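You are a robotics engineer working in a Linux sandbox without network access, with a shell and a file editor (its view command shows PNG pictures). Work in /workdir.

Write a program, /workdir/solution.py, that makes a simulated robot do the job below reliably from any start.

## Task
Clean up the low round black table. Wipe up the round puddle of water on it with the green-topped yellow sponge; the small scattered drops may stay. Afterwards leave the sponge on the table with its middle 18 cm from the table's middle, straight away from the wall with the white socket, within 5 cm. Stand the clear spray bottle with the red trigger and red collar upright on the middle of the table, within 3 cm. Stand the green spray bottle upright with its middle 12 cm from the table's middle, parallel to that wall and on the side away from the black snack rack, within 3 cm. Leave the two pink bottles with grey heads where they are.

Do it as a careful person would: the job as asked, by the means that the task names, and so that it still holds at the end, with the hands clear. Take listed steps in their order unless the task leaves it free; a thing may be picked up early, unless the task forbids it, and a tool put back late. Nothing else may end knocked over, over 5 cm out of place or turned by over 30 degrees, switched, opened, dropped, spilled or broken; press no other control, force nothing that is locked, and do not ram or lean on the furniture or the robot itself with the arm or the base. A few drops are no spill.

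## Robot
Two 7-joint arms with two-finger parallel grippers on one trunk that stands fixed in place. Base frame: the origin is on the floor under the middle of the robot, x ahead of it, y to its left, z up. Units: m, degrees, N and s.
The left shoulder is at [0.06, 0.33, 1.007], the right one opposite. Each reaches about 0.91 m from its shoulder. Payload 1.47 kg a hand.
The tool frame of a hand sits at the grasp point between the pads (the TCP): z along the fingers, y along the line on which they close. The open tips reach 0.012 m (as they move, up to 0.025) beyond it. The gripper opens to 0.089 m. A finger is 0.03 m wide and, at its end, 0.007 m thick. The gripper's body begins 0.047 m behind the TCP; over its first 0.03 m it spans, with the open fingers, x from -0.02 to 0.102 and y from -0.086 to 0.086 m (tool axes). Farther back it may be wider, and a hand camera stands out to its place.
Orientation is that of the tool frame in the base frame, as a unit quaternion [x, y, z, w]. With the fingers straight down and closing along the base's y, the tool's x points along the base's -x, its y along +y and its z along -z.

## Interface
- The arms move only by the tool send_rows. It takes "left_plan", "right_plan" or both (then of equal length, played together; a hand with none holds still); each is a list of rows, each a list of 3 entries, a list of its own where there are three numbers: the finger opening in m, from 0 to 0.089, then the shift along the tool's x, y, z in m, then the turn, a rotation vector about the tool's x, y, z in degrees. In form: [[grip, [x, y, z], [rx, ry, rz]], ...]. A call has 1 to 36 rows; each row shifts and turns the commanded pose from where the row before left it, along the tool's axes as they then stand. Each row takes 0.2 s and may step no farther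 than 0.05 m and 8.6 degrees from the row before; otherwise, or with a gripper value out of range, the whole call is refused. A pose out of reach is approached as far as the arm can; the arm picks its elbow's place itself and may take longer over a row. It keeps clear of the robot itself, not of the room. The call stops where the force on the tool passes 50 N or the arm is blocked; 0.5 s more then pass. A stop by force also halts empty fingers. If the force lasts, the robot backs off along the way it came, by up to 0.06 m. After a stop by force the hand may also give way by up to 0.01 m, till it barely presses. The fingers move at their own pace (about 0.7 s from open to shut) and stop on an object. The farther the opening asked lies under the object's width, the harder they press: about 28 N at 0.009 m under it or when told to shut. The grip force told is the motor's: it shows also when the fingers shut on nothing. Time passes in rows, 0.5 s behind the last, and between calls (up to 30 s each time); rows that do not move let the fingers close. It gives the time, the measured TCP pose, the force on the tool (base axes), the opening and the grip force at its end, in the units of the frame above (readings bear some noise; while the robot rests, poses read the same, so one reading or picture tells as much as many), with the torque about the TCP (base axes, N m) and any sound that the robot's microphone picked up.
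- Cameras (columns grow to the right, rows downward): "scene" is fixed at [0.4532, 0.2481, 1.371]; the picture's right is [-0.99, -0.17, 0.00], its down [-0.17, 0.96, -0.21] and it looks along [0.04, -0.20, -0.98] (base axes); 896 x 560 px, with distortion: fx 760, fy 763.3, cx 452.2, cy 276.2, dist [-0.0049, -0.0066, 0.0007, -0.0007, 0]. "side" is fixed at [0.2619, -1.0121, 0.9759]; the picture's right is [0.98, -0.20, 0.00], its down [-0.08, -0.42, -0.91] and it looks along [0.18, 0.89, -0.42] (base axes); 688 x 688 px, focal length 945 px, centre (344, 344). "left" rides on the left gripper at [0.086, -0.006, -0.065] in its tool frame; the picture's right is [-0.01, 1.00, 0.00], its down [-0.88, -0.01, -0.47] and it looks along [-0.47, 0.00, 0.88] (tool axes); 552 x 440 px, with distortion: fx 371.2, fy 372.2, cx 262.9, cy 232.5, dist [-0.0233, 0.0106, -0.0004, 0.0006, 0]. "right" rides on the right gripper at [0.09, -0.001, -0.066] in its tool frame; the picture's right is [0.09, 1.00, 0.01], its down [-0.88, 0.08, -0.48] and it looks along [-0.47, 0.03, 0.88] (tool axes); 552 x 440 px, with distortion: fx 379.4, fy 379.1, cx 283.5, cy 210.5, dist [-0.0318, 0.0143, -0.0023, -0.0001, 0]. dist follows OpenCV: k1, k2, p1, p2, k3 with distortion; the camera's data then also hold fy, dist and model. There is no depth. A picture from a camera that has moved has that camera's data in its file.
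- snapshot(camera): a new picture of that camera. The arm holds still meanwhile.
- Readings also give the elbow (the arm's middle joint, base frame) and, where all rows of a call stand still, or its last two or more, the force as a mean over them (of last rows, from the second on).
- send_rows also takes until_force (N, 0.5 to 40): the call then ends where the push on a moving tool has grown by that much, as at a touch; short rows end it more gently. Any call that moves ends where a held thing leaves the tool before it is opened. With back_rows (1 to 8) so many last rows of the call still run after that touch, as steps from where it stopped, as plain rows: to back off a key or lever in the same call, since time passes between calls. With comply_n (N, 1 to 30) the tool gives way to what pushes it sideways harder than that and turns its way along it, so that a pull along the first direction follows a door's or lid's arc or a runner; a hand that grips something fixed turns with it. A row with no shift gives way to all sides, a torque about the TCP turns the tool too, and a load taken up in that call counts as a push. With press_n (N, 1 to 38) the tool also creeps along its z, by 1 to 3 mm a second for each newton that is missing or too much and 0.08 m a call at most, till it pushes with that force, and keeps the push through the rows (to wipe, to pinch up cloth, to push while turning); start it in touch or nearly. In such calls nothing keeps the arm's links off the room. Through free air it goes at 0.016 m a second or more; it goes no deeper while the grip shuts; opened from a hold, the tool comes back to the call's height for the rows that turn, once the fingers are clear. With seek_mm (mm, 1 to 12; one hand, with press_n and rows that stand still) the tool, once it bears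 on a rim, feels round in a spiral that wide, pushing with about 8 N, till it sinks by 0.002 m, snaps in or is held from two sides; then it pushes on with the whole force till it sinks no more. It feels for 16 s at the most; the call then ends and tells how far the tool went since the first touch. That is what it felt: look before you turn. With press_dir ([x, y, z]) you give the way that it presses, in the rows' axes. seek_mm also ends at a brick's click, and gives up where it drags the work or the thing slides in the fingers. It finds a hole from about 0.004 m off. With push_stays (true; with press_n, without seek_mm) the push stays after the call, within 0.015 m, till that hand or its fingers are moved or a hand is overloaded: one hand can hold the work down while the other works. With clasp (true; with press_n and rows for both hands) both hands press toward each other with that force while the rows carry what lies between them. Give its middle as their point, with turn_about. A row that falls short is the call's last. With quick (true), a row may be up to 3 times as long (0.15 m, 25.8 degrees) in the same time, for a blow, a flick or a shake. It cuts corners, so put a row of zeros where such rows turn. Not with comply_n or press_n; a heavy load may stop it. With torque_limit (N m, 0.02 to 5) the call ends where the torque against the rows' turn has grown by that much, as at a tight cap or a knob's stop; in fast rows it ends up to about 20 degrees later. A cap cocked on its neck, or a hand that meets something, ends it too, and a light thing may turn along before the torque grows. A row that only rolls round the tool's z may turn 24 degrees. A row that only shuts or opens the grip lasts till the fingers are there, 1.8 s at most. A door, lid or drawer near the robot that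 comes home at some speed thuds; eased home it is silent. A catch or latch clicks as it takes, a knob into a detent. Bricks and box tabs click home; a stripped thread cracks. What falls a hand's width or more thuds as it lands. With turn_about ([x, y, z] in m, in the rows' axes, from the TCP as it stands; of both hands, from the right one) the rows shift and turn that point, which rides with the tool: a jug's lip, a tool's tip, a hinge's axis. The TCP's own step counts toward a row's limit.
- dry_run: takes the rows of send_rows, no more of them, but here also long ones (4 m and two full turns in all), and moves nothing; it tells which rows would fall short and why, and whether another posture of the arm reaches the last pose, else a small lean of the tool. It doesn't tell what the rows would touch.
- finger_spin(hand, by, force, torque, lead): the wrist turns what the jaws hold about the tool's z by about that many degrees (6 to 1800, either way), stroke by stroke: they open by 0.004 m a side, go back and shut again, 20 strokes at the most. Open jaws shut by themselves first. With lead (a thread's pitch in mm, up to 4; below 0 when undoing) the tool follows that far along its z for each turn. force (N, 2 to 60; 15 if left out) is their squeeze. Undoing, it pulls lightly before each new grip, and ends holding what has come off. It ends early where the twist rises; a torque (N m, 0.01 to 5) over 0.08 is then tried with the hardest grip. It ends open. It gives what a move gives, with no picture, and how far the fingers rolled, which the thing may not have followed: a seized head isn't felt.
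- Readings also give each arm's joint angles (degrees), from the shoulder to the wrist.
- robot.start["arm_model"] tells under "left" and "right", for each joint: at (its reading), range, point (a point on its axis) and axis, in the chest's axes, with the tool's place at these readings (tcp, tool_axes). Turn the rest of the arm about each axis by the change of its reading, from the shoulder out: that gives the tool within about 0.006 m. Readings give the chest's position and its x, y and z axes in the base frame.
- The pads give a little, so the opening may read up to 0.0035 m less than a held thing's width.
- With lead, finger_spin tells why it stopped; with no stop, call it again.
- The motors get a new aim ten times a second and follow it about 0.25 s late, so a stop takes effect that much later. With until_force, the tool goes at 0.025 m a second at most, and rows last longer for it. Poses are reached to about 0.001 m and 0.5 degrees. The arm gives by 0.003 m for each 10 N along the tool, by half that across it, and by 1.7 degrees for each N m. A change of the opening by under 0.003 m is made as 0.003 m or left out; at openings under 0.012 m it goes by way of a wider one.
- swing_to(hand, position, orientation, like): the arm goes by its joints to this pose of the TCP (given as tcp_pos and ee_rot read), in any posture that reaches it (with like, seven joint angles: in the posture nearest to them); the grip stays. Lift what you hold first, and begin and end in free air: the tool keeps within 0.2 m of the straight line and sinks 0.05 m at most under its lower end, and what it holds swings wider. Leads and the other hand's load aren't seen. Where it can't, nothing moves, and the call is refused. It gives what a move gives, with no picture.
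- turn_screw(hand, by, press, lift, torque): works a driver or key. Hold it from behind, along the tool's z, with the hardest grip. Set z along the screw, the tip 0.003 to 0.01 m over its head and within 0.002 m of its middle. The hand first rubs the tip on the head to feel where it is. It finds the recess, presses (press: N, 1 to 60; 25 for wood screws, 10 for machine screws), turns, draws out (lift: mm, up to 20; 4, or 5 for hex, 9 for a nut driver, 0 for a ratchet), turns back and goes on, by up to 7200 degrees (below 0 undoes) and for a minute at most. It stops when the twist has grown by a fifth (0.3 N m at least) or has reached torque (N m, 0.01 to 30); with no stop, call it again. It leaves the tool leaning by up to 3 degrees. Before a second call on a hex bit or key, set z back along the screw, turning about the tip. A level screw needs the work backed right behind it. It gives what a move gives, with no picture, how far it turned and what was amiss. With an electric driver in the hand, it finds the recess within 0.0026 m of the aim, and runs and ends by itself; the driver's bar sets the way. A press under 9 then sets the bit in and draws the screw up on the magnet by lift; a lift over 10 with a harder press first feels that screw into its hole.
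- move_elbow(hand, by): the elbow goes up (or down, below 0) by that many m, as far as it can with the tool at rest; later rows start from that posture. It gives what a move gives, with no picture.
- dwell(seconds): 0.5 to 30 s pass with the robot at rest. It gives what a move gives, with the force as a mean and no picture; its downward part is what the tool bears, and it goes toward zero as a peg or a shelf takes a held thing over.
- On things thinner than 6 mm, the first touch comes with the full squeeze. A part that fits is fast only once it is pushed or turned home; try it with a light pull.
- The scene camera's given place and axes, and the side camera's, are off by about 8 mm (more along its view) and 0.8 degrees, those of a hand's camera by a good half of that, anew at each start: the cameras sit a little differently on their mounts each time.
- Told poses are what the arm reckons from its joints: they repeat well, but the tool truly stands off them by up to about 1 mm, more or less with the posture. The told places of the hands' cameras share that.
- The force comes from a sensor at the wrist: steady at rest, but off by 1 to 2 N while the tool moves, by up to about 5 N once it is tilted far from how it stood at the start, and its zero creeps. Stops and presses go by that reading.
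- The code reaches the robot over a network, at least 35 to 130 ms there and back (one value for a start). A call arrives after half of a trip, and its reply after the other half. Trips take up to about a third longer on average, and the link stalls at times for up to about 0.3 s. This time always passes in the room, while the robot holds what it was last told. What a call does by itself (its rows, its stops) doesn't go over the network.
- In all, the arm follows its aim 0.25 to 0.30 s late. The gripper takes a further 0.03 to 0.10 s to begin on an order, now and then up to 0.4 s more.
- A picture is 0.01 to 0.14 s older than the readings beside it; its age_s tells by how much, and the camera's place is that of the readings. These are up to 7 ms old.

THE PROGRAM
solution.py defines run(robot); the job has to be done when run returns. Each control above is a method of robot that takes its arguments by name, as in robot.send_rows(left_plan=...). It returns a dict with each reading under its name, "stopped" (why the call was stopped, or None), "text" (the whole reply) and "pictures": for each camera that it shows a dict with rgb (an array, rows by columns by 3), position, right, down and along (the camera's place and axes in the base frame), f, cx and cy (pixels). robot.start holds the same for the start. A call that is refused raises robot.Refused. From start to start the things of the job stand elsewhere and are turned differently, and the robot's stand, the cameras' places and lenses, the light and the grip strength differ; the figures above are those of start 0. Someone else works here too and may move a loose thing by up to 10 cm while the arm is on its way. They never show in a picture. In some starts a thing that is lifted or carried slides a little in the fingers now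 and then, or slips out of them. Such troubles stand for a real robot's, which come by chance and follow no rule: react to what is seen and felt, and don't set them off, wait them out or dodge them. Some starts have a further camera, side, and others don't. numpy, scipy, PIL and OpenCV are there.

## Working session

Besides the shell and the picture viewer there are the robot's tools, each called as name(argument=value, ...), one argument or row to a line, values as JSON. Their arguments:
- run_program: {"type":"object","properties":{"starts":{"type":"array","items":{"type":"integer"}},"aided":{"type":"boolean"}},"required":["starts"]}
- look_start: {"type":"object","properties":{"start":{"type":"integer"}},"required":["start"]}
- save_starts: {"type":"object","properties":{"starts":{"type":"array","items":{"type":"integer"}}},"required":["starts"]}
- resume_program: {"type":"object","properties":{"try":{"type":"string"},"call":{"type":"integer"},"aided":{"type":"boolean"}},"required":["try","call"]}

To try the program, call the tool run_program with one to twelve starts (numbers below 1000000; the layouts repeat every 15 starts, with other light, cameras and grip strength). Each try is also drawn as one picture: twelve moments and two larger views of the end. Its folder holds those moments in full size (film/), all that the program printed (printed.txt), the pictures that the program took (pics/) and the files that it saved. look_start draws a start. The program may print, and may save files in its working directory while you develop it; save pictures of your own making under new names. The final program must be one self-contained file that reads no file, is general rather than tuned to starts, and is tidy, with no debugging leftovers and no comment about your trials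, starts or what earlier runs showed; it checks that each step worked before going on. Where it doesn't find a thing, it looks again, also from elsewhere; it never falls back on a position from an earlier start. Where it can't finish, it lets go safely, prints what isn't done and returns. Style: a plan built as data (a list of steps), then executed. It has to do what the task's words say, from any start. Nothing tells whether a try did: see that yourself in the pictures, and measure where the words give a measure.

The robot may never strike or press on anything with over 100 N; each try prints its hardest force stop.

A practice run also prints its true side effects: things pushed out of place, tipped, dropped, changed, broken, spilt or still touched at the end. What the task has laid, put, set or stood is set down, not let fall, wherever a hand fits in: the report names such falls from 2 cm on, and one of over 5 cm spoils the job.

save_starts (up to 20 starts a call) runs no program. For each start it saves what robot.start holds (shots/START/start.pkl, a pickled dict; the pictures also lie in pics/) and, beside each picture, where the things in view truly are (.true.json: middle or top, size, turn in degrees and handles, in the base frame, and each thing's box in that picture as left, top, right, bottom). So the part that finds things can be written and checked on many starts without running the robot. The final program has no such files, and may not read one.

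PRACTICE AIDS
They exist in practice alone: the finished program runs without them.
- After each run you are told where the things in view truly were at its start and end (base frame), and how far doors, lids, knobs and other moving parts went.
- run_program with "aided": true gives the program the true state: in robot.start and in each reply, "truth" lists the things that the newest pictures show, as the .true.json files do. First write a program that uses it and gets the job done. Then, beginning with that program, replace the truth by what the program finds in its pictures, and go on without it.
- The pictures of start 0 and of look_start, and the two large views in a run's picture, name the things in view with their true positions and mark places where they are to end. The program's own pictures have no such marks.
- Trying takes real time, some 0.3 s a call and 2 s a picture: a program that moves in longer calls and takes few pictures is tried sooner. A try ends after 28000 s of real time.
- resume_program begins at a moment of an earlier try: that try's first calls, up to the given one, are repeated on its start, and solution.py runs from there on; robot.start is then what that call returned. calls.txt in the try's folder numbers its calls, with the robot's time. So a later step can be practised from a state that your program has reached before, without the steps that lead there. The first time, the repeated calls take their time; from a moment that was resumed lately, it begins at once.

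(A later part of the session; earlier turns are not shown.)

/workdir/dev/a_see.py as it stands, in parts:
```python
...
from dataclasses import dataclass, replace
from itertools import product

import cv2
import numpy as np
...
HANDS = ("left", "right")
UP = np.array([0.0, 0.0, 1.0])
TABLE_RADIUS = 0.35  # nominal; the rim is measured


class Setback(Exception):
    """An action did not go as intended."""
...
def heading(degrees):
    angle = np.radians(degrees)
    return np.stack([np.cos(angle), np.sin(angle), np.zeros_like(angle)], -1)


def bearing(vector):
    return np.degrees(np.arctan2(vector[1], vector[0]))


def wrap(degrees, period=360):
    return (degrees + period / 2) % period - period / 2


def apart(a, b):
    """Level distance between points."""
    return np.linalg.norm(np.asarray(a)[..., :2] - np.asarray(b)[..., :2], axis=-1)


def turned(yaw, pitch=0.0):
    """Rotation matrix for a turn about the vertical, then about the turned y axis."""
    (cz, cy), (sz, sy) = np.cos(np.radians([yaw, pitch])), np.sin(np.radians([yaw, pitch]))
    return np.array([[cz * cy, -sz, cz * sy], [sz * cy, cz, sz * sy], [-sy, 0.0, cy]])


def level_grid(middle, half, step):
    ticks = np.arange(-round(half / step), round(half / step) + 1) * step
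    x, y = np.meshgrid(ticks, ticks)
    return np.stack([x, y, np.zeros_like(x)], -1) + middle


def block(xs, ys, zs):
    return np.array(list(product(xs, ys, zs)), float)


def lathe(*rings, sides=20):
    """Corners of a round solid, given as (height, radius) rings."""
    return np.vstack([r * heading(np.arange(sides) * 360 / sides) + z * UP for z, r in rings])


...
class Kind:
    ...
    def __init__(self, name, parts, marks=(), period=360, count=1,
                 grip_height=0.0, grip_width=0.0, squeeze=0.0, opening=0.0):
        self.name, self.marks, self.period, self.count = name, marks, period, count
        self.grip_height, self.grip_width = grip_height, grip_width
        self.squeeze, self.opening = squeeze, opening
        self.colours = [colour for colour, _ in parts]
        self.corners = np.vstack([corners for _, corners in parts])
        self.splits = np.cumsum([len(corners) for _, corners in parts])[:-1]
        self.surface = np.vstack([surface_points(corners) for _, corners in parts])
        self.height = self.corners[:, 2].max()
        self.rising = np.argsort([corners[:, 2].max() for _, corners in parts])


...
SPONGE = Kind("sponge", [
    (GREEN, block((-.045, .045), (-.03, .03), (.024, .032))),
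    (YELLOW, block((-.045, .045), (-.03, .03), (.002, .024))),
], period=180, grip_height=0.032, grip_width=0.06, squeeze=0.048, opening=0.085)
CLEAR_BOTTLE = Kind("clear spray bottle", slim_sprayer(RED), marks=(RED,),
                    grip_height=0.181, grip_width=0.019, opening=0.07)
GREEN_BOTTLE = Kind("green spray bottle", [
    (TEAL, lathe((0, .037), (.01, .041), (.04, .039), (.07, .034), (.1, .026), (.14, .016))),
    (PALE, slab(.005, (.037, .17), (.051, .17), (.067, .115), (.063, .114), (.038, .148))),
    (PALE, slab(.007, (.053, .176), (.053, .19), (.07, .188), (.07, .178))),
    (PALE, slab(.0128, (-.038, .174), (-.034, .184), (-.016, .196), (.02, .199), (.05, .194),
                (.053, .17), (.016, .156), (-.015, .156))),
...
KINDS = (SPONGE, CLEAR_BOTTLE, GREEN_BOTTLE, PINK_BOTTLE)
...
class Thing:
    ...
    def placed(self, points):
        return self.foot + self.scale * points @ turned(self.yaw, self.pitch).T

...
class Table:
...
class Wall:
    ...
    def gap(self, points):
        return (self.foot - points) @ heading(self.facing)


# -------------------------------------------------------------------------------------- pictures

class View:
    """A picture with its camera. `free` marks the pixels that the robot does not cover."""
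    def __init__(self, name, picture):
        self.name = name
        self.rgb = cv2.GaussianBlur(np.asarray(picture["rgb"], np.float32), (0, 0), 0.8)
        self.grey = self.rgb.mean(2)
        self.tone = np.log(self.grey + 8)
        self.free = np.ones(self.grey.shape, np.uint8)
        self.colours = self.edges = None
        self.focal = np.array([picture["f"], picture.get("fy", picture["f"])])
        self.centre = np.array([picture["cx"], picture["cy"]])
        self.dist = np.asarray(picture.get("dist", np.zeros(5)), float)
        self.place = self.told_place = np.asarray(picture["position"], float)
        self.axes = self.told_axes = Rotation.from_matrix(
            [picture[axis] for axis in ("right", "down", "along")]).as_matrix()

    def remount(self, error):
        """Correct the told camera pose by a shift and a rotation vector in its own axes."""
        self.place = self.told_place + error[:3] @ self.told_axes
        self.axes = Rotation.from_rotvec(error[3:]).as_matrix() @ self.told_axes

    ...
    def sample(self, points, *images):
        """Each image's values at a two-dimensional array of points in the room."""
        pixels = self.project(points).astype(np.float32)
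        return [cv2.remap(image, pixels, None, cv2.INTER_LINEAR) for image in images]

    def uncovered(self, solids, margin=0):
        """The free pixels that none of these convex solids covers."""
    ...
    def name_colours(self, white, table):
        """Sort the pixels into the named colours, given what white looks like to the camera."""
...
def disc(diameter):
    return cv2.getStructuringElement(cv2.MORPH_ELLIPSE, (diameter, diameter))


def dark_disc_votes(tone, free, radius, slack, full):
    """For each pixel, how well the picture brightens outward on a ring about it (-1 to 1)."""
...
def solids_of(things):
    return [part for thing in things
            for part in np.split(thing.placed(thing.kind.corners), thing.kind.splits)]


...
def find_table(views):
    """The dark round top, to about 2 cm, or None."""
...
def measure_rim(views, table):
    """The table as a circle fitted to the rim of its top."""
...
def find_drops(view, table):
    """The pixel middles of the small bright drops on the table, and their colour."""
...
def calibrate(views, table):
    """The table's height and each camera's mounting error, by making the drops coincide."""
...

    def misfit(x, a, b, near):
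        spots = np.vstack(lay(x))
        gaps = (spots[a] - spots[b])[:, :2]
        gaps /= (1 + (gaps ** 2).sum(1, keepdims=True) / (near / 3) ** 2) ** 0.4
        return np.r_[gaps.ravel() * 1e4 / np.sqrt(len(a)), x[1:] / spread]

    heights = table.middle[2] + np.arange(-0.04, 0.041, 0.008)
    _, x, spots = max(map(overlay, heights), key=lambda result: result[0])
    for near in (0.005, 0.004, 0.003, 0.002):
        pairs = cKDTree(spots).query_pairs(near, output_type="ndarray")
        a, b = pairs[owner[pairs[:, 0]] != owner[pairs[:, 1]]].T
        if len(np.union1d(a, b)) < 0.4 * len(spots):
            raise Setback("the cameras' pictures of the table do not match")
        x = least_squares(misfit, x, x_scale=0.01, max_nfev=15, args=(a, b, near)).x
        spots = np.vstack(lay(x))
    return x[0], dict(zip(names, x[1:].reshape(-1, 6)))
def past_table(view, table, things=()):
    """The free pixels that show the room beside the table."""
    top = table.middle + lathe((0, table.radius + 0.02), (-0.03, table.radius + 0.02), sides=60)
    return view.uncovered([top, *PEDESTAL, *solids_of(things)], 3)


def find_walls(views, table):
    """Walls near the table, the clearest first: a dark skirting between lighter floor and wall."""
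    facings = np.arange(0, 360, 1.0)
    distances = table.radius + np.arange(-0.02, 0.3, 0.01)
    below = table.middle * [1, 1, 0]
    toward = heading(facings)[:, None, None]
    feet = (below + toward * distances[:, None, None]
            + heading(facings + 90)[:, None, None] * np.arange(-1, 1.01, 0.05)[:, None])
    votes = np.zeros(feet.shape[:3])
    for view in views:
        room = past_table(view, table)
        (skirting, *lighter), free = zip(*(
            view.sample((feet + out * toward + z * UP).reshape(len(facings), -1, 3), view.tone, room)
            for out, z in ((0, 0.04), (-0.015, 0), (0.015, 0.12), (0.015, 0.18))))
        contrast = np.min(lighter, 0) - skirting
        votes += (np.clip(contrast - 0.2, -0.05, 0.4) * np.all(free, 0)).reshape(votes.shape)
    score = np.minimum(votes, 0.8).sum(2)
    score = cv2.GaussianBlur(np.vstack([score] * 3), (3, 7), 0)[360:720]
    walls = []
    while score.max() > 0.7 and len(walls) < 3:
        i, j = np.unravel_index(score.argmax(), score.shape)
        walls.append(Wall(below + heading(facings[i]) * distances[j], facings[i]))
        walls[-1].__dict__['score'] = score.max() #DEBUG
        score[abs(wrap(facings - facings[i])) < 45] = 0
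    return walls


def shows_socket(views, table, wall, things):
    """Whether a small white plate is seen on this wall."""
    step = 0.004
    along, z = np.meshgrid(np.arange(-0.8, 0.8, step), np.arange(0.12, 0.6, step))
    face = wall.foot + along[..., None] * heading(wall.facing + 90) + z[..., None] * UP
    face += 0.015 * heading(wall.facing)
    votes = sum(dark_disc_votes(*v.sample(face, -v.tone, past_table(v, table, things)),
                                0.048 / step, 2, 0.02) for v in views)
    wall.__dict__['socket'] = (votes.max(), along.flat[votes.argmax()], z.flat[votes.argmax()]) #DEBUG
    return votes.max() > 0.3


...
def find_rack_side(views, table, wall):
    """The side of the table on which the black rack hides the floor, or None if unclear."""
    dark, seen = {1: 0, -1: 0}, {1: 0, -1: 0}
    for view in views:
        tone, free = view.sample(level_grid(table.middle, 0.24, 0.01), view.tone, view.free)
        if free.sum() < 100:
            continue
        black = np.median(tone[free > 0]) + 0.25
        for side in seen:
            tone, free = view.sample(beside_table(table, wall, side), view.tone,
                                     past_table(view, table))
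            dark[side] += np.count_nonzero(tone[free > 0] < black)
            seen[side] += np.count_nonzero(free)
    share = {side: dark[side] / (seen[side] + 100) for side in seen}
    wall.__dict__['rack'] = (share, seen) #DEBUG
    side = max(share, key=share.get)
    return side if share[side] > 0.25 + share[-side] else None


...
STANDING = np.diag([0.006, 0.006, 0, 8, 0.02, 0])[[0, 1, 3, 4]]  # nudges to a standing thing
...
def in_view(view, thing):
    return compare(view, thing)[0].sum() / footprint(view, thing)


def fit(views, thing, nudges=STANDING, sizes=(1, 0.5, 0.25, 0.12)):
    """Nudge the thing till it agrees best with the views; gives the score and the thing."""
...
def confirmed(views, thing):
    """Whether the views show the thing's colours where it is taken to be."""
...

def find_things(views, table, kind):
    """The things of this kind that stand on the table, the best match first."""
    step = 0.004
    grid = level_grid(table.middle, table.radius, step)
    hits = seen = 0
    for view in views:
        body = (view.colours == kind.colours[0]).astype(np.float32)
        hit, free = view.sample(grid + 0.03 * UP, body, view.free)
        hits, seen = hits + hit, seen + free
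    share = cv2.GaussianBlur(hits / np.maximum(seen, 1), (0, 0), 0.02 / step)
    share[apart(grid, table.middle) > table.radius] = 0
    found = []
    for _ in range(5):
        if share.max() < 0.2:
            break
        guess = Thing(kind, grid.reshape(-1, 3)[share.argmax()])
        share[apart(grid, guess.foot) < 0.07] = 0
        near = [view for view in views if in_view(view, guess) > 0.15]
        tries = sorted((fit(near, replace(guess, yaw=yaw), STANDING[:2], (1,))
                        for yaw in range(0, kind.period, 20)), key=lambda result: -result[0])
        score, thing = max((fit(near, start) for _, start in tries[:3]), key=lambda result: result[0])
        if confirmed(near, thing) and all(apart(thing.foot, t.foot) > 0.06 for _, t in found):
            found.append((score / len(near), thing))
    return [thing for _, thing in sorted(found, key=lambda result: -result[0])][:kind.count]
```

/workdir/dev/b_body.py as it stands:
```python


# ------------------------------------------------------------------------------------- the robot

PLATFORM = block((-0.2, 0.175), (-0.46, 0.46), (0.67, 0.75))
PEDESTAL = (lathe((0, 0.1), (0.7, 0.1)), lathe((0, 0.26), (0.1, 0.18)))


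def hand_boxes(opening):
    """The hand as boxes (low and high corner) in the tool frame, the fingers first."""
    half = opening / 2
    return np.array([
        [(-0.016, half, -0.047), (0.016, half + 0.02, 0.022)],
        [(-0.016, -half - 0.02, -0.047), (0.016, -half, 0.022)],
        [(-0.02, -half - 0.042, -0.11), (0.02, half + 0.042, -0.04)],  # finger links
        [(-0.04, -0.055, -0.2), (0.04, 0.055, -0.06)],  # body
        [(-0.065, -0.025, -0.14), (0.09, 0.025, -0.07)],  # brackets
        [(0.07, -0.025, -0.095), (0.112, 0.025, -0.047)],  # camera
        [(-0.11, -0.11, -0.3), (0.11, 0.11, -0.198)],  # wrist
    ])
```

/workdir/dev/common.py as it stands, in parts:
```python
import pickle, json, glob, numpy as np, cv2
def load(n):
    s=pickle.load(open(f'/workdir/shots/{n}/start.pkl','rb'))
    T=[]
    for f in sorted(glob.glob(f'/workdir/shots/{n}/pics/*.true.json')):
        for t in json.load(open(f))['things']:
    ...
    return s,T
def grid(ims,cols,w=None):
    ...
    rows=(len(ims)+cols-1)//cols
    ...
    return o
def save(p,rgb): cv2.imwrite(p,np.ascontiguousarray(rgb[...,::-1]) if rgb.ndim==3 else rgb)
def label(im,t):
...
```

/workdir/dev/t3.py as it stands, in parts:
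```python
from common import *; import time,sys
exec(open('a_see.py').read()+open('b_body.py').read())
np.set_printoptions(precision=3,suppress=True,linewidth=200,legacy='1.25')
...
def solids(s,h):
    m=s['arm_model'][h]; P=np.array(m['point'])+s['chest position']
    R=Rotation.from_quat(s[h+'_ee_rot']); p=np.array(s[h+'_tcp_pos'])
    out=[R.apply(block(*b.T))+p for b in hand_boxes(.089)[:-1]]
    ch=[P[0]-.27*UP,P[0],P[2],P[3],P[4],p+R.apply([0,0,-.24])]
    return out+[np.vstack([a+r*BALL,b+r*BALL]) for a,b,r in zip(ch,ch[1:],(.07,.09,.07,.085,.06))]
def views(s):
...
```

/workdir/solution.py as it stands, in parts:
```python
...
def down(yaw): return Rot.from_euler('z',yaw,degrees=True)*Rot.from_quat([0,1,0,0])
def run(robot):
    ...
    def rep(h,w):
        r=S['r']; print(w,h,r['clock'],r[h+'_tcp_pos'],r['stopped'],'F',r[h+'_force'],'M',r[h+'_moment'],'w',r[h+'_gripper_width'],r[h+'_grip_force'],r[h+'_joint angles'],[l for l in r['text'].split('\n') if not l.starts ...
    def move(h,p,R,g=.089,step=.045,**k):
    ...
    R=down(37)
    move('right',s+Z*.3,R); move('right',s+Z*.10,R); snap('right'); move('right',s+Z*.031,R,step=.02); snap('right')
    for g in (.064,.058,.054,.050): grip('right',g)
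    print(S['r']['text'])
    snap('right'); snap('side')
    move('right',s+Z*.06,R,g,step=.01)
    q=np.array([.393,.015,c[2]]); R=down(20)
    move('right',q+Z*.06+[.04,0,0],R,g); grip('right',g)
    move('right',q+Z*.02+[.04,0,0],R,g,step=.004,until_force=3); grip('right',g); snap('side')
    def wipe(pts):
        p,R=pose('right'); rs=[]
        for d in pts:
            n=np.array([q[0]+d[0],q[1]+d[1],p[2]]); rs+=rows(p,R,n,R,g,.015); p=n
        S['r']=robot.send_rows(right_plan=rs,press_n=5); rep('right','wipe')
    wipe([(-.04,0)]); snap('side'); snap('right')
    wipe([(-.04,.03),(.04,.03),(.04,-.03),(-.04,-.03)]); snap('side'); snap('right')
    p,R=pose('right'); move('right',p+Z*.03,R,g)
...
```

```bash
cd /workdir/dev; python3 - <<'E'
s=open('a_see.py').read()
a=s.index('def find_walls'); b=s.index('def shows_socket')
s=s[:a]+'''def black_level(view, table):
    """The tone up to which a pixel counts as black, going by the table's top; None if unseen."""
    tone, free = view.sample(level_grid(table.middle, 0.68 * table.radius, 0.01), view.tone, view.free)
    return np.median(tone[free > 0]) + 0.3 if free.sum() > 100 else None


def find_walls(views, table):
    """Walls near the table, the clearest first, by their skirting: an unbroken black band."""
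    facings = np.arange(0, 360, 1.0)
    distances = table.radius + np.arange(-0.03, 0.3, 0.005)
    below = table.middle * [1, 1, 0]
    lines = (below + 0.035 * UP + heading(facings)[:, None, None] * distances[:, None, None]
             + heading(facings + 90)[:, None, None] * np.arange(-1, 1, 0.025)[:, None])
    score = np.zeros(lines.shape[:2])
    for view in views:
        black = black_level(view, table)
        if black is None:
            continue
        room = past_table(view, table) > 0
        grey = np.ptp(view.rgb, axis=2) < 0.4 * view.grey
        light = room & grey & (view.tone > black + 0.15)
        width = int(0.11 * view.focal[0] / view.place[2]) | 1
        between = cv2.morphologyEx(light.astype(np.uint8), cv2.MORPH_CLOSE, disc(width)) > 0
        votes = (room & (view.tone < black)) * np.where(between, 1, 0.15) - light
        length = view.sample(lines.reshape(len(facings), -1, 3), votes.astype(np.float32))[0]
        length = 0.025 * length.reshape(lines.shape[:3]).sum(2)
        score += cv2.blur(cv2.dilate(length, np.ones((3, 7))), (5, 3))
    walls = []
    while score.max() > 0.12 and len(walls) < 3:
        i, j = np.unravel_index(score.argmax(), score.shape)
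        walls.append(Wall(below + heading(facings[i]) * distances[j], facings[i]))
        walls[-1].__dict__['score'] = score.max() #DEBUG
        score[abs(wrap(facings - facings[i])) < 45] = 0
    return walls


'''+s[b:]
s=s.replace('''        tone, free = view.sample(level_grid(table.middle, 0.24, 0.01), view.tone, view.free)
        if free.sum() < 100:
            continue
        black = np.median(tone[free > 0]) + 0.25
''','''        black = black_level(view, table)
        if black is None:
            continue
''')
open('a_see.py','w').write(s)
E
cat > t4.py <<'E'
from t3 import *
for n in range(40):
    s,T=load(n); t=[t for t in T if 'top' in t][0]
    V=views(s); tb=find_table(V); t0=time.time(); W=find_walls(V,tb)
    print(n,[(wrap(w.facing-90-t['yaw']),round(w.gap(tb.middle),2),round(w.score,2)) for w in W],end='; ')
print(time.time()-t0)
E
python3 t4.py
```

```text
0 [(0.0, 0.43, 0.6)]; 1 [(-19.0, 0.32, 0.31), (-155.0, 0.34, 0.21)]; 2 [(0.0, 0.4, 0.84)]; 3 [(-11.0, 0.46, 0.38), (-117.0, 0.44, 0.15)]; 4 [(0.0, 0.46, 0.36)]; 5 [(0.0, 0.42, 0.48)]; 6 [(-2.0, 0.43, 0.52)]; 7 [(-1.0, 0.44, 1.04)]; 8 [(-1.0, 0.42, 0.27)]; 9 [(1.0, 0.41, 0.43)]; 10 [(-1.0, 0.39, 0.27)]; 11 [(0.0, 0.44, 0.38), (-49.0, 0.62, 0.16)]; 12 [(-1.0, 0.42, 0.43)]; 13 [(0.0, 0.4, 0.31)]; 14 [(-1.0, 0.4, 0.34)]; 15 [(-30.0, 0.62, 0.17)]; 16 [(1.0, 0.41, 0.63), (-48.0, 0.61, 0.17)]; 17 [(-5.0, 0.44, 0.3), (-161.0, 0.34, 0.15)]; 18 [(2.0, 0.37, 0.26)]; 19 [(-1.0, 0.43, 0.28)]; 20 [(1.0, 0.43, 0.38), (-46.0, 0.64, 0.15)]; 21 [(0.0, 0.42, 1.22)]; 22 [(-1.0, 0.42, 1.1)]; 23 [(0.0, 0.41, 0.72), (-45.0, 0.62, 0.13)]; 24 [(-2.0, 0.44, 0.47), (-136.0, 0.32, 0.13)]; 25 [(2.0, 0.39, 0.31)]; 26 [(1.0, 0.44, 0.91)]; 27 [(4.0, 0.4, 0.28)]; 28 [(0.0, 0.43, 0.47), (-137.0, 0.32, 0.14)]; 29 []; 30 [(-37.0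, 0.64, 0.31)]; 31 [(-15.0, 0.49, 0.22)]; 32 [(-6.0, 0.44, 0.45)]; 33 [(1.0, 0.42, 0.3)]; 34 [(0.0, 0.44, 0.93), (-45.0, 0.63, 0.28)]; 35 [(0.0, 0.45, 0.66)]; 36 [(-6.0, 0.38, 0.21)]; 37 [(1.0, 0.42, 0.65)]; 38 [(-1.0, 0.4, 0.33)]; 39 [(-2.0, 0.42, 0.4)]; 0.5181365013122559
```

```bash
cd /workdir/dev; cat > t5.py <<'E'
from t3 import *
ims=[]
for n in (30,29,15,1):
    s,T=load(n); V=views(s); table=find_table(V)
    for view in (V[0],V[2]):
        black=black_level(view,table); room = past_table(view, table) > 0
        im=np.clip((view.tone-black)*128+128,0,255).astype(np.uint8); im=cv2.applyColorMap(im,cv2.COLORMAP_TURBO)[...,::-1]*np.where(room,1,.3)[...,None]
        ims+=[cv2.resize(label(view.rgb.astype(np.uint8),n),(350,240)),cv2.resize(im.astype(np.uint8),(350,240))]
save('a.png',grid(ims,4))
E
python3 t5.py
```

```text
(no output)
```

View /workdir/dev/a.png

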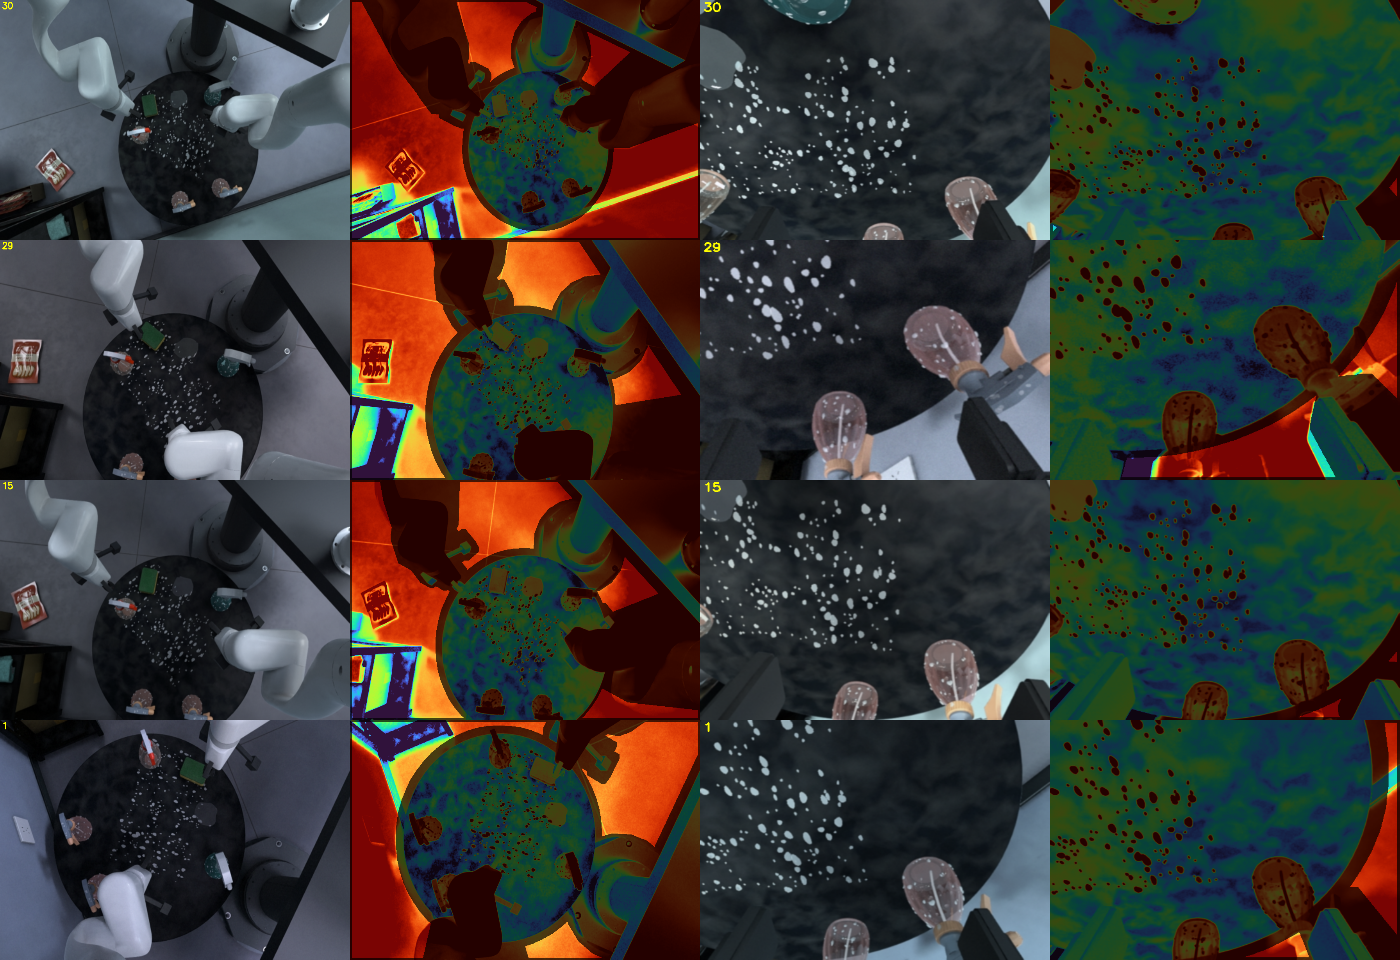

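```bash
cd /workdir/dev; python3 - <<'E'
s=open('a_see.py').read()
a=s.index('def black_level'); b=s.index('def find_walls')
s=s[:a]+'''def black_level(view, table):
    """The tone of the black table in this view, or None where it is not seen."""
    tone, free = view.sample(level_grid(table.middle, 0.68 * table.radius, 0.01), view.tone, view.free)
    return np.median(tone[free > 0]) if free.sum() > 100 else None


'''+s[b:]
a=s.index('        room = past_table(view, table) > 0'); b=s.index('        length = view.sample(lines')
s=s[:a]+'''        room = past_table(view, table) > 0
        width = int(0.1 * view.focal[0] / view.place[2]) | 1
        around = cv2.morphologyEx(view.tone, cv2.MORPH_CLOSE, np.ones((width, width)))
        band = (around - view.tone > 0.3) & (around > black + 0.55)
        light = (view.tone > black + 0.55) & (np.ptp(view.rgb, axis=2) < 0.4 * view.grey)
        votes = room * np.where(band, 1, np.where(light, -1, 0))
'''+s[b:]
s=s.replace("tone[free > 0] < black)","tone[free > 0] < black + 0.25)")
a=s.index('def find_things')
s=s[:a]+'''def find_things(views, table, kind, known=()):
    """The things of this kind that stand on the table.

    A known thing keeps its pose unless the views speak against it.
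    """
    step = 0.004
    grid = level_grid(table.middle, table.radius, step)
    hits = seen = 0
    for view in views:
        body = (view.colours == kind.colours[0]).astype(np.float32)
        hit, free = view.sample(grid + 0.03 * UP, body, view.free)
        hits, seen = hits + hit, seen + free
    share = cv2.GaussianBlur(hits / np.maximum(seen, 1), (0, 0), 0.02 / step)
    share[apart(grid, table.middle) > table.radius] = 0
    found = []
    for _ in range(5):
        if share.max() < 0.2:
            break
        guess = Thing(kind, grid.reshape(-1, 3)[share.argmax()])
        share[apart(grid, guess.foot) < 0.07] = 0
        near = [view for view in views if in_view(view, guess) > 0.15]
        tries = sorted((fit(near, replace(guess, yaw=yaw), STANDING[:2], (1,))
                        for yaw in range(0, kind.period, 20)), key=SCORE, reverse=True)
        score, thing = max((fit(near, start) for _, start in tries[:3]), key=SCORE)
        for old in known:
            if apart(old.foot, thing.foot) < 0.03 and fit(near, old, sizes=())[0] > score - 0.04:
                thing = old
        if confirmed(near, thing) and all(apart(thing.foot, t.foot) > 0.06 for _, t in found):
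            found.append((score / len(near), thing))
    things = [thing for _, thing in sorted(found, key=SCORE, reverse=True)]
    things += [old for old in known if all(in_view(view, old) < 0.55 for view in views)
               and all(apart(old.foot, thing.foot) > 0.06 for thing in things)]
    return things[:kind.count]


@dataclass(frozen=True, eq=False)
class Puddle:
    """The puddle, with maps over a grid of points about it."""
    grid: np.ndarray
    area: np.ndarray
    drops: np.ndarray
    contrast: float  # how much lighter than the table it looks

    def circle(self, wet):
        """Middle and radius of the smallest circle about these grid points."""
        (x, y), radius = cv2.minEnclosingCircle(self.grid[wet][:, :2].astype(np.float32) * 1000)
        return np.array([x / 1000, y / 1000, self.grid[0, 0, 2]]), radius / 1000


PUDDLE_STEP = 0.0015


def bare_top(views, table, things, grid):
    """For each view, the tone over the grid and where it shows the table's top itself."""
    on_top = apart(grid, table.middle) < table.radius - 0.008
    for view in views:
        tone, free = view.sample(grid, view.tone, view.uncovered(solids_of(things), 4))
        yield tone, (free > 0) & on_top


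def lightness(views, table, things, grid, dry):
    """For each view, how much lighter the top is than a plane through its dry part; NaN if unseen."""
    maps = []
    basis = np.dstack([grid[..., :2], np.ones(dry.shape)])
    for tone, seen in bare_top(views, table, things, grid):
        use = dry & seen
        if use.sum() < 0.3 * dry.sum():
            continue
        excess = tone - np.median(tone[use])
        for _ in range(3):
            plain = use & (abs(excess) < max(0.25, np.median(abs(excess[use]))))
            excess = tone - basis @ np.linalg.lstsq(basis[plain], tone[plain], rcond=None)[0]
        maps.append(np.where(seen, excess, np.nan))
    return np.ma.median(np.ma.masked_invalid(maps or [np.full(dry.shape, np.nan)]), axis=0)


def find_puddle(views, table, things):
    """The evenly lighter round patch on the top, or None."""
    grid = level_grid(table.middle, table.radius, PUDDLE_STEP)
    radii = np.arange(0.026, 0.07, 0.006)
    votes, sightings = np.zeros((len(radii), *grid.shape[:2])), 0
    for tone, seen in bare_top(views, table, things, grid):
        even = cv2.GaussianBlur(cv2.morphologyEx(tone, cv2.MORPH_OPEN, disc(13)), (0, 0), 1.5)
        votes += [dark_disc_votes(-even, seen.astype(np.uint8), r / PUDDLE_STEP, 2.5, 0.06)
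                  for r in radii]
        sightings = sightings + seen
    votes /= sightings + 0.5
    size, row, column = np.unravel_index(votes.argmax(), votes.shape)
    print('puddle votes', votes.max().round(2), votes[:, apart(grid, grid[row, column]) > 0.08].max().round(2), sightings[row, column]) #DEBUG
    if votes.max() < 0.2:
        return None
    middle, radius = grid[row, column], radii[size]
    grid = level_grid(middle, radius + 0.06, PUDDLE_STEP)
    out = apart(grid, middle) - radius
    excess = lightness(views, table, things, grid, out > 0.02).filled(0).astype(np.float32)
    even = cv2.morphologyEx(excess, cv2.MORPH_OPEN, disc(13))
    contrast = float(np.median(even[out < -0.01]))
    print('contrast', contrast) #DEBUG
    if contrast < 0.15:
        return None
    area = (out < -0.01) | ((even > contrast / 2) & (out < 0.02))
    drops = cv2.dilate((excess - even > 0.2).astype(np.uint8), disc(5)) > 0
    return Puddle(grid, area, drops, contrast)


def water_left(views, table, things, puddle):
    """Where on the puddle's grid water still shows, or None if too little of it is in view."""
    wiped = cv2.dilate(puddle.area.astype(np.uint8), disc(21)) > 0
    excess = lightness(views, table, things, puddle.grid, ~wiped & ~puddle.drops)
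    if np.ma.getmaskarray(excess)[puddle.area].mean() > 0.05:
        return None
    wet = (excess.filled(0) > 0.6 * puddle.contrast) & wiped & ~puddle.drops
    return cv2.morphologyEx(wet.astype(np.uint8), cv2.MORPH_OPEN, disc(3)) > 0
'''
s=s.replace("from itertools import product\n","from itertools import product\nfrom operator import itemgetter\n")
s=s.replace("TABLE_RADIUS = 0.35  # nominal; the rim is measured\n","TABLE_RADIUS = 0.35  # nominal; the rim is measured\nSCORE = COST = itemgetter(0)  # sort key of rated options\n")
s=s.replace("key=lambda result: result[0])","key=SCORE)")
open('a_see.py','w').write(s)
E
cat >> b_body.py <<'E'


BALL = np.vstack([lathe((-0.7, 0.7), (0, 1), (0.7, 0.7), sides=8), UP, -UP])
WRIST_HEIGHT, WRIST_OFFSET = 0.247, 0.076  # the wrist's place behind and beside the TCP
ARM_SPAN = 0.634  # from shoulder to wrist, stretched


def tool_axes(pose):
    """A pose is x, y, z, yaw, lean; at lean 0 the fingers point down, the camera toward yaw."""
    return turned(pose[3], -pose[4]) * [-1, 1, -1]


def raised(pose, by):
    return pose + [0, 0, by, 0, 0]


def at_height(pose, z):
    return raised(pose, z - pose[2])


def subdivide(path, step, turn):
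    """The poses along a path, without its first, no more than a step and a turn apart."""
    poses = []
    for a, b in zip(path, path[1:]):
        count = max(np.linalg.norm(b[:3] - a[:3]) / step, np.linalg.norm(b[3:] - a[3:]) / turn)
        poses += list(np.linspace(a, b, int(count) + 2)[1:])
    return poses


class Arm:
    """One arm. Both arms share `readings`, the robot's latest reply."""

    def __init__(self, robot, hand, readings):
        self.robot, self.hand, self.readings = robot, hand, readings
        self.model = robot.start["arm_model"][hand]
        self.side = 1 if hand == "left" else -1
        self.shoulder = self.joint_points()[0]
        self.opening = min(self.read("gripper_width"), 0.089)
        self.yaw = 0.0  # counts whole turns too
        self.parked = False

    def read(self, name):
        return self.readings[f"{self.hand}_{name}"]

    @property
    def axes(self):
        return Rotation.from_quat(self.read("ee_rot")).as_matrix()

    @property
    def pose(self):
        _, across, fingers = self.axes.T
        yaw = self.yaw + wrap(bearing(across) - 90 - self.yaw)
        return np.r_[self.read("tcp_pos"), yaw, bearing([-fingers[2], fingers @ heading(yaw)])]

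    def joint_points(self):
        points, axes = np.array(self.model["point"]), np.array(self.model["axis"])
        for i, angle in enumerate(np.subtract(self.read("joint angles"), self.model["at"])):
            turn = Rotation.from_rotvec(axes[i] * angle, degrees=True)
            points[i:], axes[i:] = turn.apply(points[i:] - points[i]) + points[i], turn.apply(axes[i:])
        return points + self.readings["chest position"]

    def solids(self, camera):
        """Convex solids that cover this arm in a camera's picture."""
        tcp, boxes = self.pose[:3], hand_boxes(self.read("gripper_width"))[:-1]
        hand = [tcp + block(*(box + [[-0.005], [0.005]]).T) @ self.axes.T for box in boxes]
        if camera == self.hand:
            return hand[:2]
        chain = [self.shoulder - 0.27 * UP, *self.joint_points()[1:5],
                 tcp - WRIST_HEIGHT * self.axes[:, 2]]
        return hand + [np.vstack([a + radius * BALL, b + radius * BALL])
                       for a, b, radius in zip(chain, chain[1:], (0.07, 0.09, 0.07, 0.085, 0.06))]

    def strain(self, pose):
        """A cost for a stretched, cramped or twisted arm; infinite out of reach."""
        fingers = tool_axes(pose)[:, 2]
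        link = pose[:3] - WRIST_HEIGHT * fingers - self.shoulder
        along = link @ fingers
        span = np.hypot(along, np.linalg.norm(link - along * fingers) - WRIST_OFFSET)
        if span > ARM_SPAN:
            return np.inf
        swing = wrap(bearing(pose[:3] - self.shoulder) - bearing(self.read("tcp_pos") - self.shoulder))
        last_joint = self.read("joint angles")[6] + self.side * (pose[3] - self.yaw - swing)
        return (max(0, span - ARM_SPAN + 0.02) * 40 + max(0, 0.27 - np.hypot(*link[:2])) * 15
                + max(0, abs(last_joint) - 150) / 40)

    def rows(self, path, step, turn):
        """The rows that lead from the present pose along a path."""
        place, axes, rows = self.pose[:3], self.axes, []
        for pose in subdivide([self.pose, *path], step, turn):
            spin = Rotation.from_matrix(axes.T @ tool_axes(pose)).as_rotvec(degrees=True)
            rows.append([self.opening, ((pose[:3] - place) @ axes).tolist(), spin.tolist()])
            place, axes = pose[:3], tool_axes(pose)
        return rows

    def rest(self, count):
        return [[self.opening, [0, 0, 0], [0, 0, 0]]] * count

    def send(self, rows, **options):
        """Play rows; gives why they were stopped, or None."""
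        self.parked = False
        for first in range(0, len(rows), 36):
            plan = {f"{self.hand}_plan": rows[first:first + 36]}
            self.readings.update(self.robot.send_rows(**plan, **options))
            if self.readings["stopped"]:
                break
        self.yaw = self.pose[3]
        return self.readings["stopped"]

    def can_follow(self, path):
        try:
            reply = self.robot.dry_run(**{f"{self.hand}_plan": self.rows(path, 0.2, 60)})
        except self.robot.Refused:
            return False
        return "fall short" not in reply["text"]

    def go(self, path, step=0.04, turn=7.0, **options):
        """Follow a path and come to rest; gives why the arm was stopped, or None."""
        rows = self.rows(path, step, turn) + self.rest(2)
        self.yaw = path[-1][3]
        return self.send(rows, **options)

    def move(self, path, step=0.04, turn=7.0, **options):
        """Follow a path to its end."""
        stopped = self.go(path, step, turn, **options)
        miss = self.pose - path[-1]
        if stopped or np.linalg.norm(miss[:3]) > 0.012 or np.linalg.norm(miss[3:]) > 5:
            raise Setback(f"the {self.hand} arm did not get there: {stopped or 'out of reach'}")

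    def set_opening(self, opening):
        self.opening = float(min(opening, 0.089))
        self.send(self.rest(3))
E
python3 - <<'E'
s=open('/workdir/dev/b_body.py').read()
s=s.replace("        self.yaw = 0.0  # counts whole turns too\n","        self.yaw = bearing(self.axes[:, 1]) - 90  # counts whole turns too\n")
open('/workdir/dev/b_body.py','w').write(s)
E
cat > c_job.py <<'E'


# ---------------------------------------------------------------------- knowing what stands where

TRAVEL_HEIGHT = 0.30  # of an empty hand above the table, well over the bottles


class Workplace:
    """What is known of the table and the room, and the looks and free moves that it rests on."""

    def __init__(self, robot):
        self.robot = robot
        readings = dict(robot.start)
        self.arms = [Arm(robot, hand, readings) for hand in HANDS]
        self.mounts, self.whites = {}, {}
        self.table = self.wall = self.rack_side = self.puddle = None
        self.known = {kind: [] for kind in KINDS}

    def things(self, but=None):
        return [thing for kind in KINDS if kind is not but for thing in self.known[kind]]

    def other(self, arm):
        return self.arms[1 - self.arms.index(arm)]

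    def way_over(self, arm, pose):
        """The path of an empty hand: straight up, then across to above the pose."""
        z = self.table.middle[2] + TRAVEL_HEIGHT
        return [at_height(p, max(z, p[2])) for p in (arm.pose, pose)]

    def off_wall(self, pose):
        return self.wall is None or self.wall.gap(pose[:3]) > 0.15

    def park(self, arm):
        """Take an empty hand off to its side, out of the other's way and the camera's view."""
        if arm.parked:
            return
        options = []
        for swing, reach, turn in product(range(30, 91, 10), (0.3, 0.35), range(-90, 91, 30)):
            x, y, _ = arm.shoulder + reach * heading(arm.side * swing)
            pose = np.array([x, y, self.table.middle[2] + 0.34, arm.yaw + turn, 0])
            if self.off_wall(pose):
                crowding = max(0, self.table.radius + 0.2 - apart(pose, self.table.middle))
                cost = 10 * crowding + swing / 100 + abs(turn) / 200 + arm.strain(pose) - 6 * reach
                options.append((cost, self.way_over(arm, pose)))
        for _, path in sorted(options, key=COST)[:25]:
            if arm.can_follow(path):
                arm.move(path)
                break
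        else:
            arm.move(self.way_over(arm, arm.pose))
        arm.parked = True

    def view(self, camera, picture=None):
        view = View(camera, picture or self.robot.snapshot(camera=camera)["pictures"][camera])
        view.remount(self.mounts.get(camera, np.zeros(6)))
        view.free = view.uncovered([PLATFORM, *(s for arm in self.arms for s in arm.solids(camera))], 2)
        if self.mounts:
            self.colour(view)
        return view

    def colour(self, view):
        """Name a view's colours; the drops on the table serve as white."""
        white = find_drops(view, self.table)[1]
        if white is not None:
            self.whites[view.name] = white
        view.name_colours(self.whites.get(view.name, np.percentile(view.grey, 97)), self.table)

    def look_at(self, arm, target, facing, lean=0, height=0.36):
        """A hand's picture of a spot on the table, taken about toward `facing`, as a list."""
        back = (height + 0.06) * np.tan(np.radians(28 + 0.8 * lean)) - 0.09
        options = []
        for turn, nearer in product(range(-240, 241, 15), (0, 0.06, 0.12, 0.18)):
            place = target + height * UP - back * heading(arm.yaw + turn)
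            place += nearer * heading(bearing(arm.shoulder - place))
            pose = np.r_[place, arm.yaw + turn, lean]
            if self.off_wall(pose) and apart(pose, self.table.middle) < self.table.radius + 0.1:
                cost = abs(wrap(pose[3] - facing)) / 30 + abs(turn) / 300 + 6 * nearer
                options.append((cost + arm.strain(pose), self.way_over(arm, pose)))
        for cost, path in sorted(options, key=COST)[:25]:
            if cost < np.inf and arm.can_follow(path):
                arm.go(path)
                return [self.view(arm.hand)]
        return []

    def survey(self):
        """Find the table, the wall with the socket, the rack, the things and the puddle."""
        views = [self.view(name, picture) for name, picture in self.robot.start["pictures"].items()
                 if name in ("scene", *HANDS)]
        for arm in self.arms:
            arm.go([at_height(arm.pose, max(arm.pose[2], arm.shoulder[2] - 0.28))])
        views += [self.view(hand) for hand in HANDS]
        self.table = find_table(views) or find_table(views + [self.view("scene")])
        if self.table is None:
            raise Setback("the table is not in sight")
        self.wall = next(iter(find_walls(views, self.table)), None)
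        for arm in self.arms:
            self.park(arm)
        views = [view for view in views if view.name in HANDS]
        for veer in (0, 50, -50):
            scene = self.view("scene")
            for arm in self.arms:
                self.wall = next(iter(find_walls([scene, *views], self.table)), None)
                outward = bearing(self.table.middle - arm.shoulder)
                facing = (self.wall.facing if self.wall else outward) + veer
                target = self.table.middle + 0.1 * (heading(facing) + heading(facing + 90 * arm.side))
                views += self.look_at(arm, target, facing, lean=22)
                views += self.look_at(arm, self.table.middle, outward + 90 * arm.side + veer)
                self.park(arm)
            try:
                return self.interpret(views)
            except Setback as setback:
                print(f"Looking again: {setback}.")
        raise Setback("the survey stays incomplete")

    def interpret(self, hand_views):
        scene = self.view("scene")
        views = [scene, *hand_views]
        z, self.mounts = calibrate(views, self.table)
        for view in views:
            view.remount(self.mounts.get(view.name, np.zeros(6)))
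        self.table = measure_rim(views, Table(np.r_[self.table.middle[:2], z]))
        self.colour(scene)
        self.update([scene])
        for kind in KINDS:
            self.seek(kind)
        walls = [wall for wall in find_walls(views, self.table)
                 if shows_socket(views, self.table, wall, self.things())]
        if not walls:
            raise Setback("the wall with the socket is not in sight")
        self.wall = walls[0]
        self.rack_side = find_rack_side(views, self.table, self.wall)
        if self.rack_side is None:
            raise Setback("the snack rack is not in sight")
        self.puddle = find_puddle(views, self.table, self.things())
        if self.puddle is None:
            raise Setback("the puddle is not in sight")

    def update(self, views, but=None):
        for kind in KINDS:
            if views and kind is not but:
                self.known[kind] = find_things(views, self.table, kind, self.known[kind])

    def overview(self):
        """Look at the whole table with both hands out of the way."""
        for arm in self.arms:
            self.park(arm)
        self.update([self.view("scene")])

    def seek(self, kind):
        """While a thing of this kind is missing, look over the table's parts with the hands."""
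        for arm, direction in product(self.arms, (30, 90, 150)):
            if len(self.known[kind]) == kind.count:
                return
            self.park(self.other(arm))
            target = self.table.middle + 0.2 * heading(arm.side * direction)
            self.update(self.look_at(arm, target, bearing(target - arm.shoulder), height=0.42))

    def locate(self, kind):
        if not self.known[kind]:
            self.overview()
            self.seek(kind)
        if not self.known[kind]:
            raise Setback(f"the {kind.name} is not to be seen standing on the table")
        return self.known[kind][0]


# ------------------------------------------------------------------------------ handling things

CARRY_HEIGHT = 0.018  # of a carried thing's foot above the table
IN_PLACE = (np.zeros(3),)
IN_FINGERS = np.diag([0.005, 0.003, 0.005, 4, 0, 4])[[0, 1, 2, 3, 5]]  # nudges to a held thing


@dataclass(frozen=True, eq=False)
class Grip:
    """How an arm holds a thing: the TCP in the thing's axes, and the tool's turn against it."""
    arm: Arm
    thing: Thing
    offset: np.ndarray
    twist: float
    lean: float

    @classmethod
    def of(cls, arm, pose, thing):
        offset = (pose[:3] - thing.foot) @ turned(thing.yaw, thing.pitch)
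        twist = thing.yaw - pose[3]
        return cls(arm, thing, offset, twist, pose[4] + thing.pitch * np.cos(np.radians(twist)))

    def pose(self, foot, yaw):
        """The tool's pose that stands the thing upright on this spot."""
        return np.r_[foot + turned(yaw + self.twist) @ self.offset, yaw, self.lean]

    def carried(self, pose):
        """The thing as it hangs in the tool at this pose."""
        yaw = pose[3] + self.twist
        pitch = (self.lean - pose[4]) * np.cos(np.radians(self.twist))
        return replace(self.thing, foot=pose[:3] - turned(yaw, pitch) @ self.offset, yaw=yaw, pitch=pitch)


class Handler:
    """Picks things up from above, carries them just over the table and sets them down.

    A destination is a list of (spot, cost) choices; `strokes` are level shifts about the spot,
    along and across the hand's heading, that have to be possible there.
    """

    def __init__(self, place):
        self.place = place
        self.grip = None
        self.reserved = {}  # by kind: the spot where it is to end

    def clearance(self, grip, poses, others, opening):
        """The least gap between the hand or its load and the other things or the wall."""
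        gap = min(0.05, *(self.place.wall.gap(pose[:3]) - 0.11 for pose in poses))
        boxes = hand_boxes(opening)[:, :, None]
        for pose, other in product(poses, others):
            if apart(pose, other.foot) < 0.28:
                points = other.placed(other.kind.surface)
                local = (points - pose[:3]) @ tool_axes(pose)
                outside = np.maximum(np.maximum(boxes[:, 0] - local, local - boxes[:, 1]), 0)
                load = grip.carried(pose)
                local = (points - load.foot) @ turned(load.yaw, load.pitch)
                gap = min(gap, np.linalg.norm(outside, axis=2).min(),
                          load.kind.nearest.query(local, distance_upper_bound=0.05)[0].min() - 0.002)
        return gap

    def awkwardness(self, grip, poses):
        """A cost for working at these poses; infinite where it cannot be done."""
        strain = max(grip.arm.strain(pose) for pose in poses)
        if strain == np.inf:
            return strain
        kind = grip.thing.kind
        gap = self.clearance(grip, poses, self.place.things(but=kind), kind.opening)
        return strain + 80 * max(0, 0.035 - gap) if gap > 0.006 else np.inf

    def grasps(self, thing):
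        """The ways to take hold of a thing, as (cost, grip, pose)."""
        kind, options = thing.kind, []
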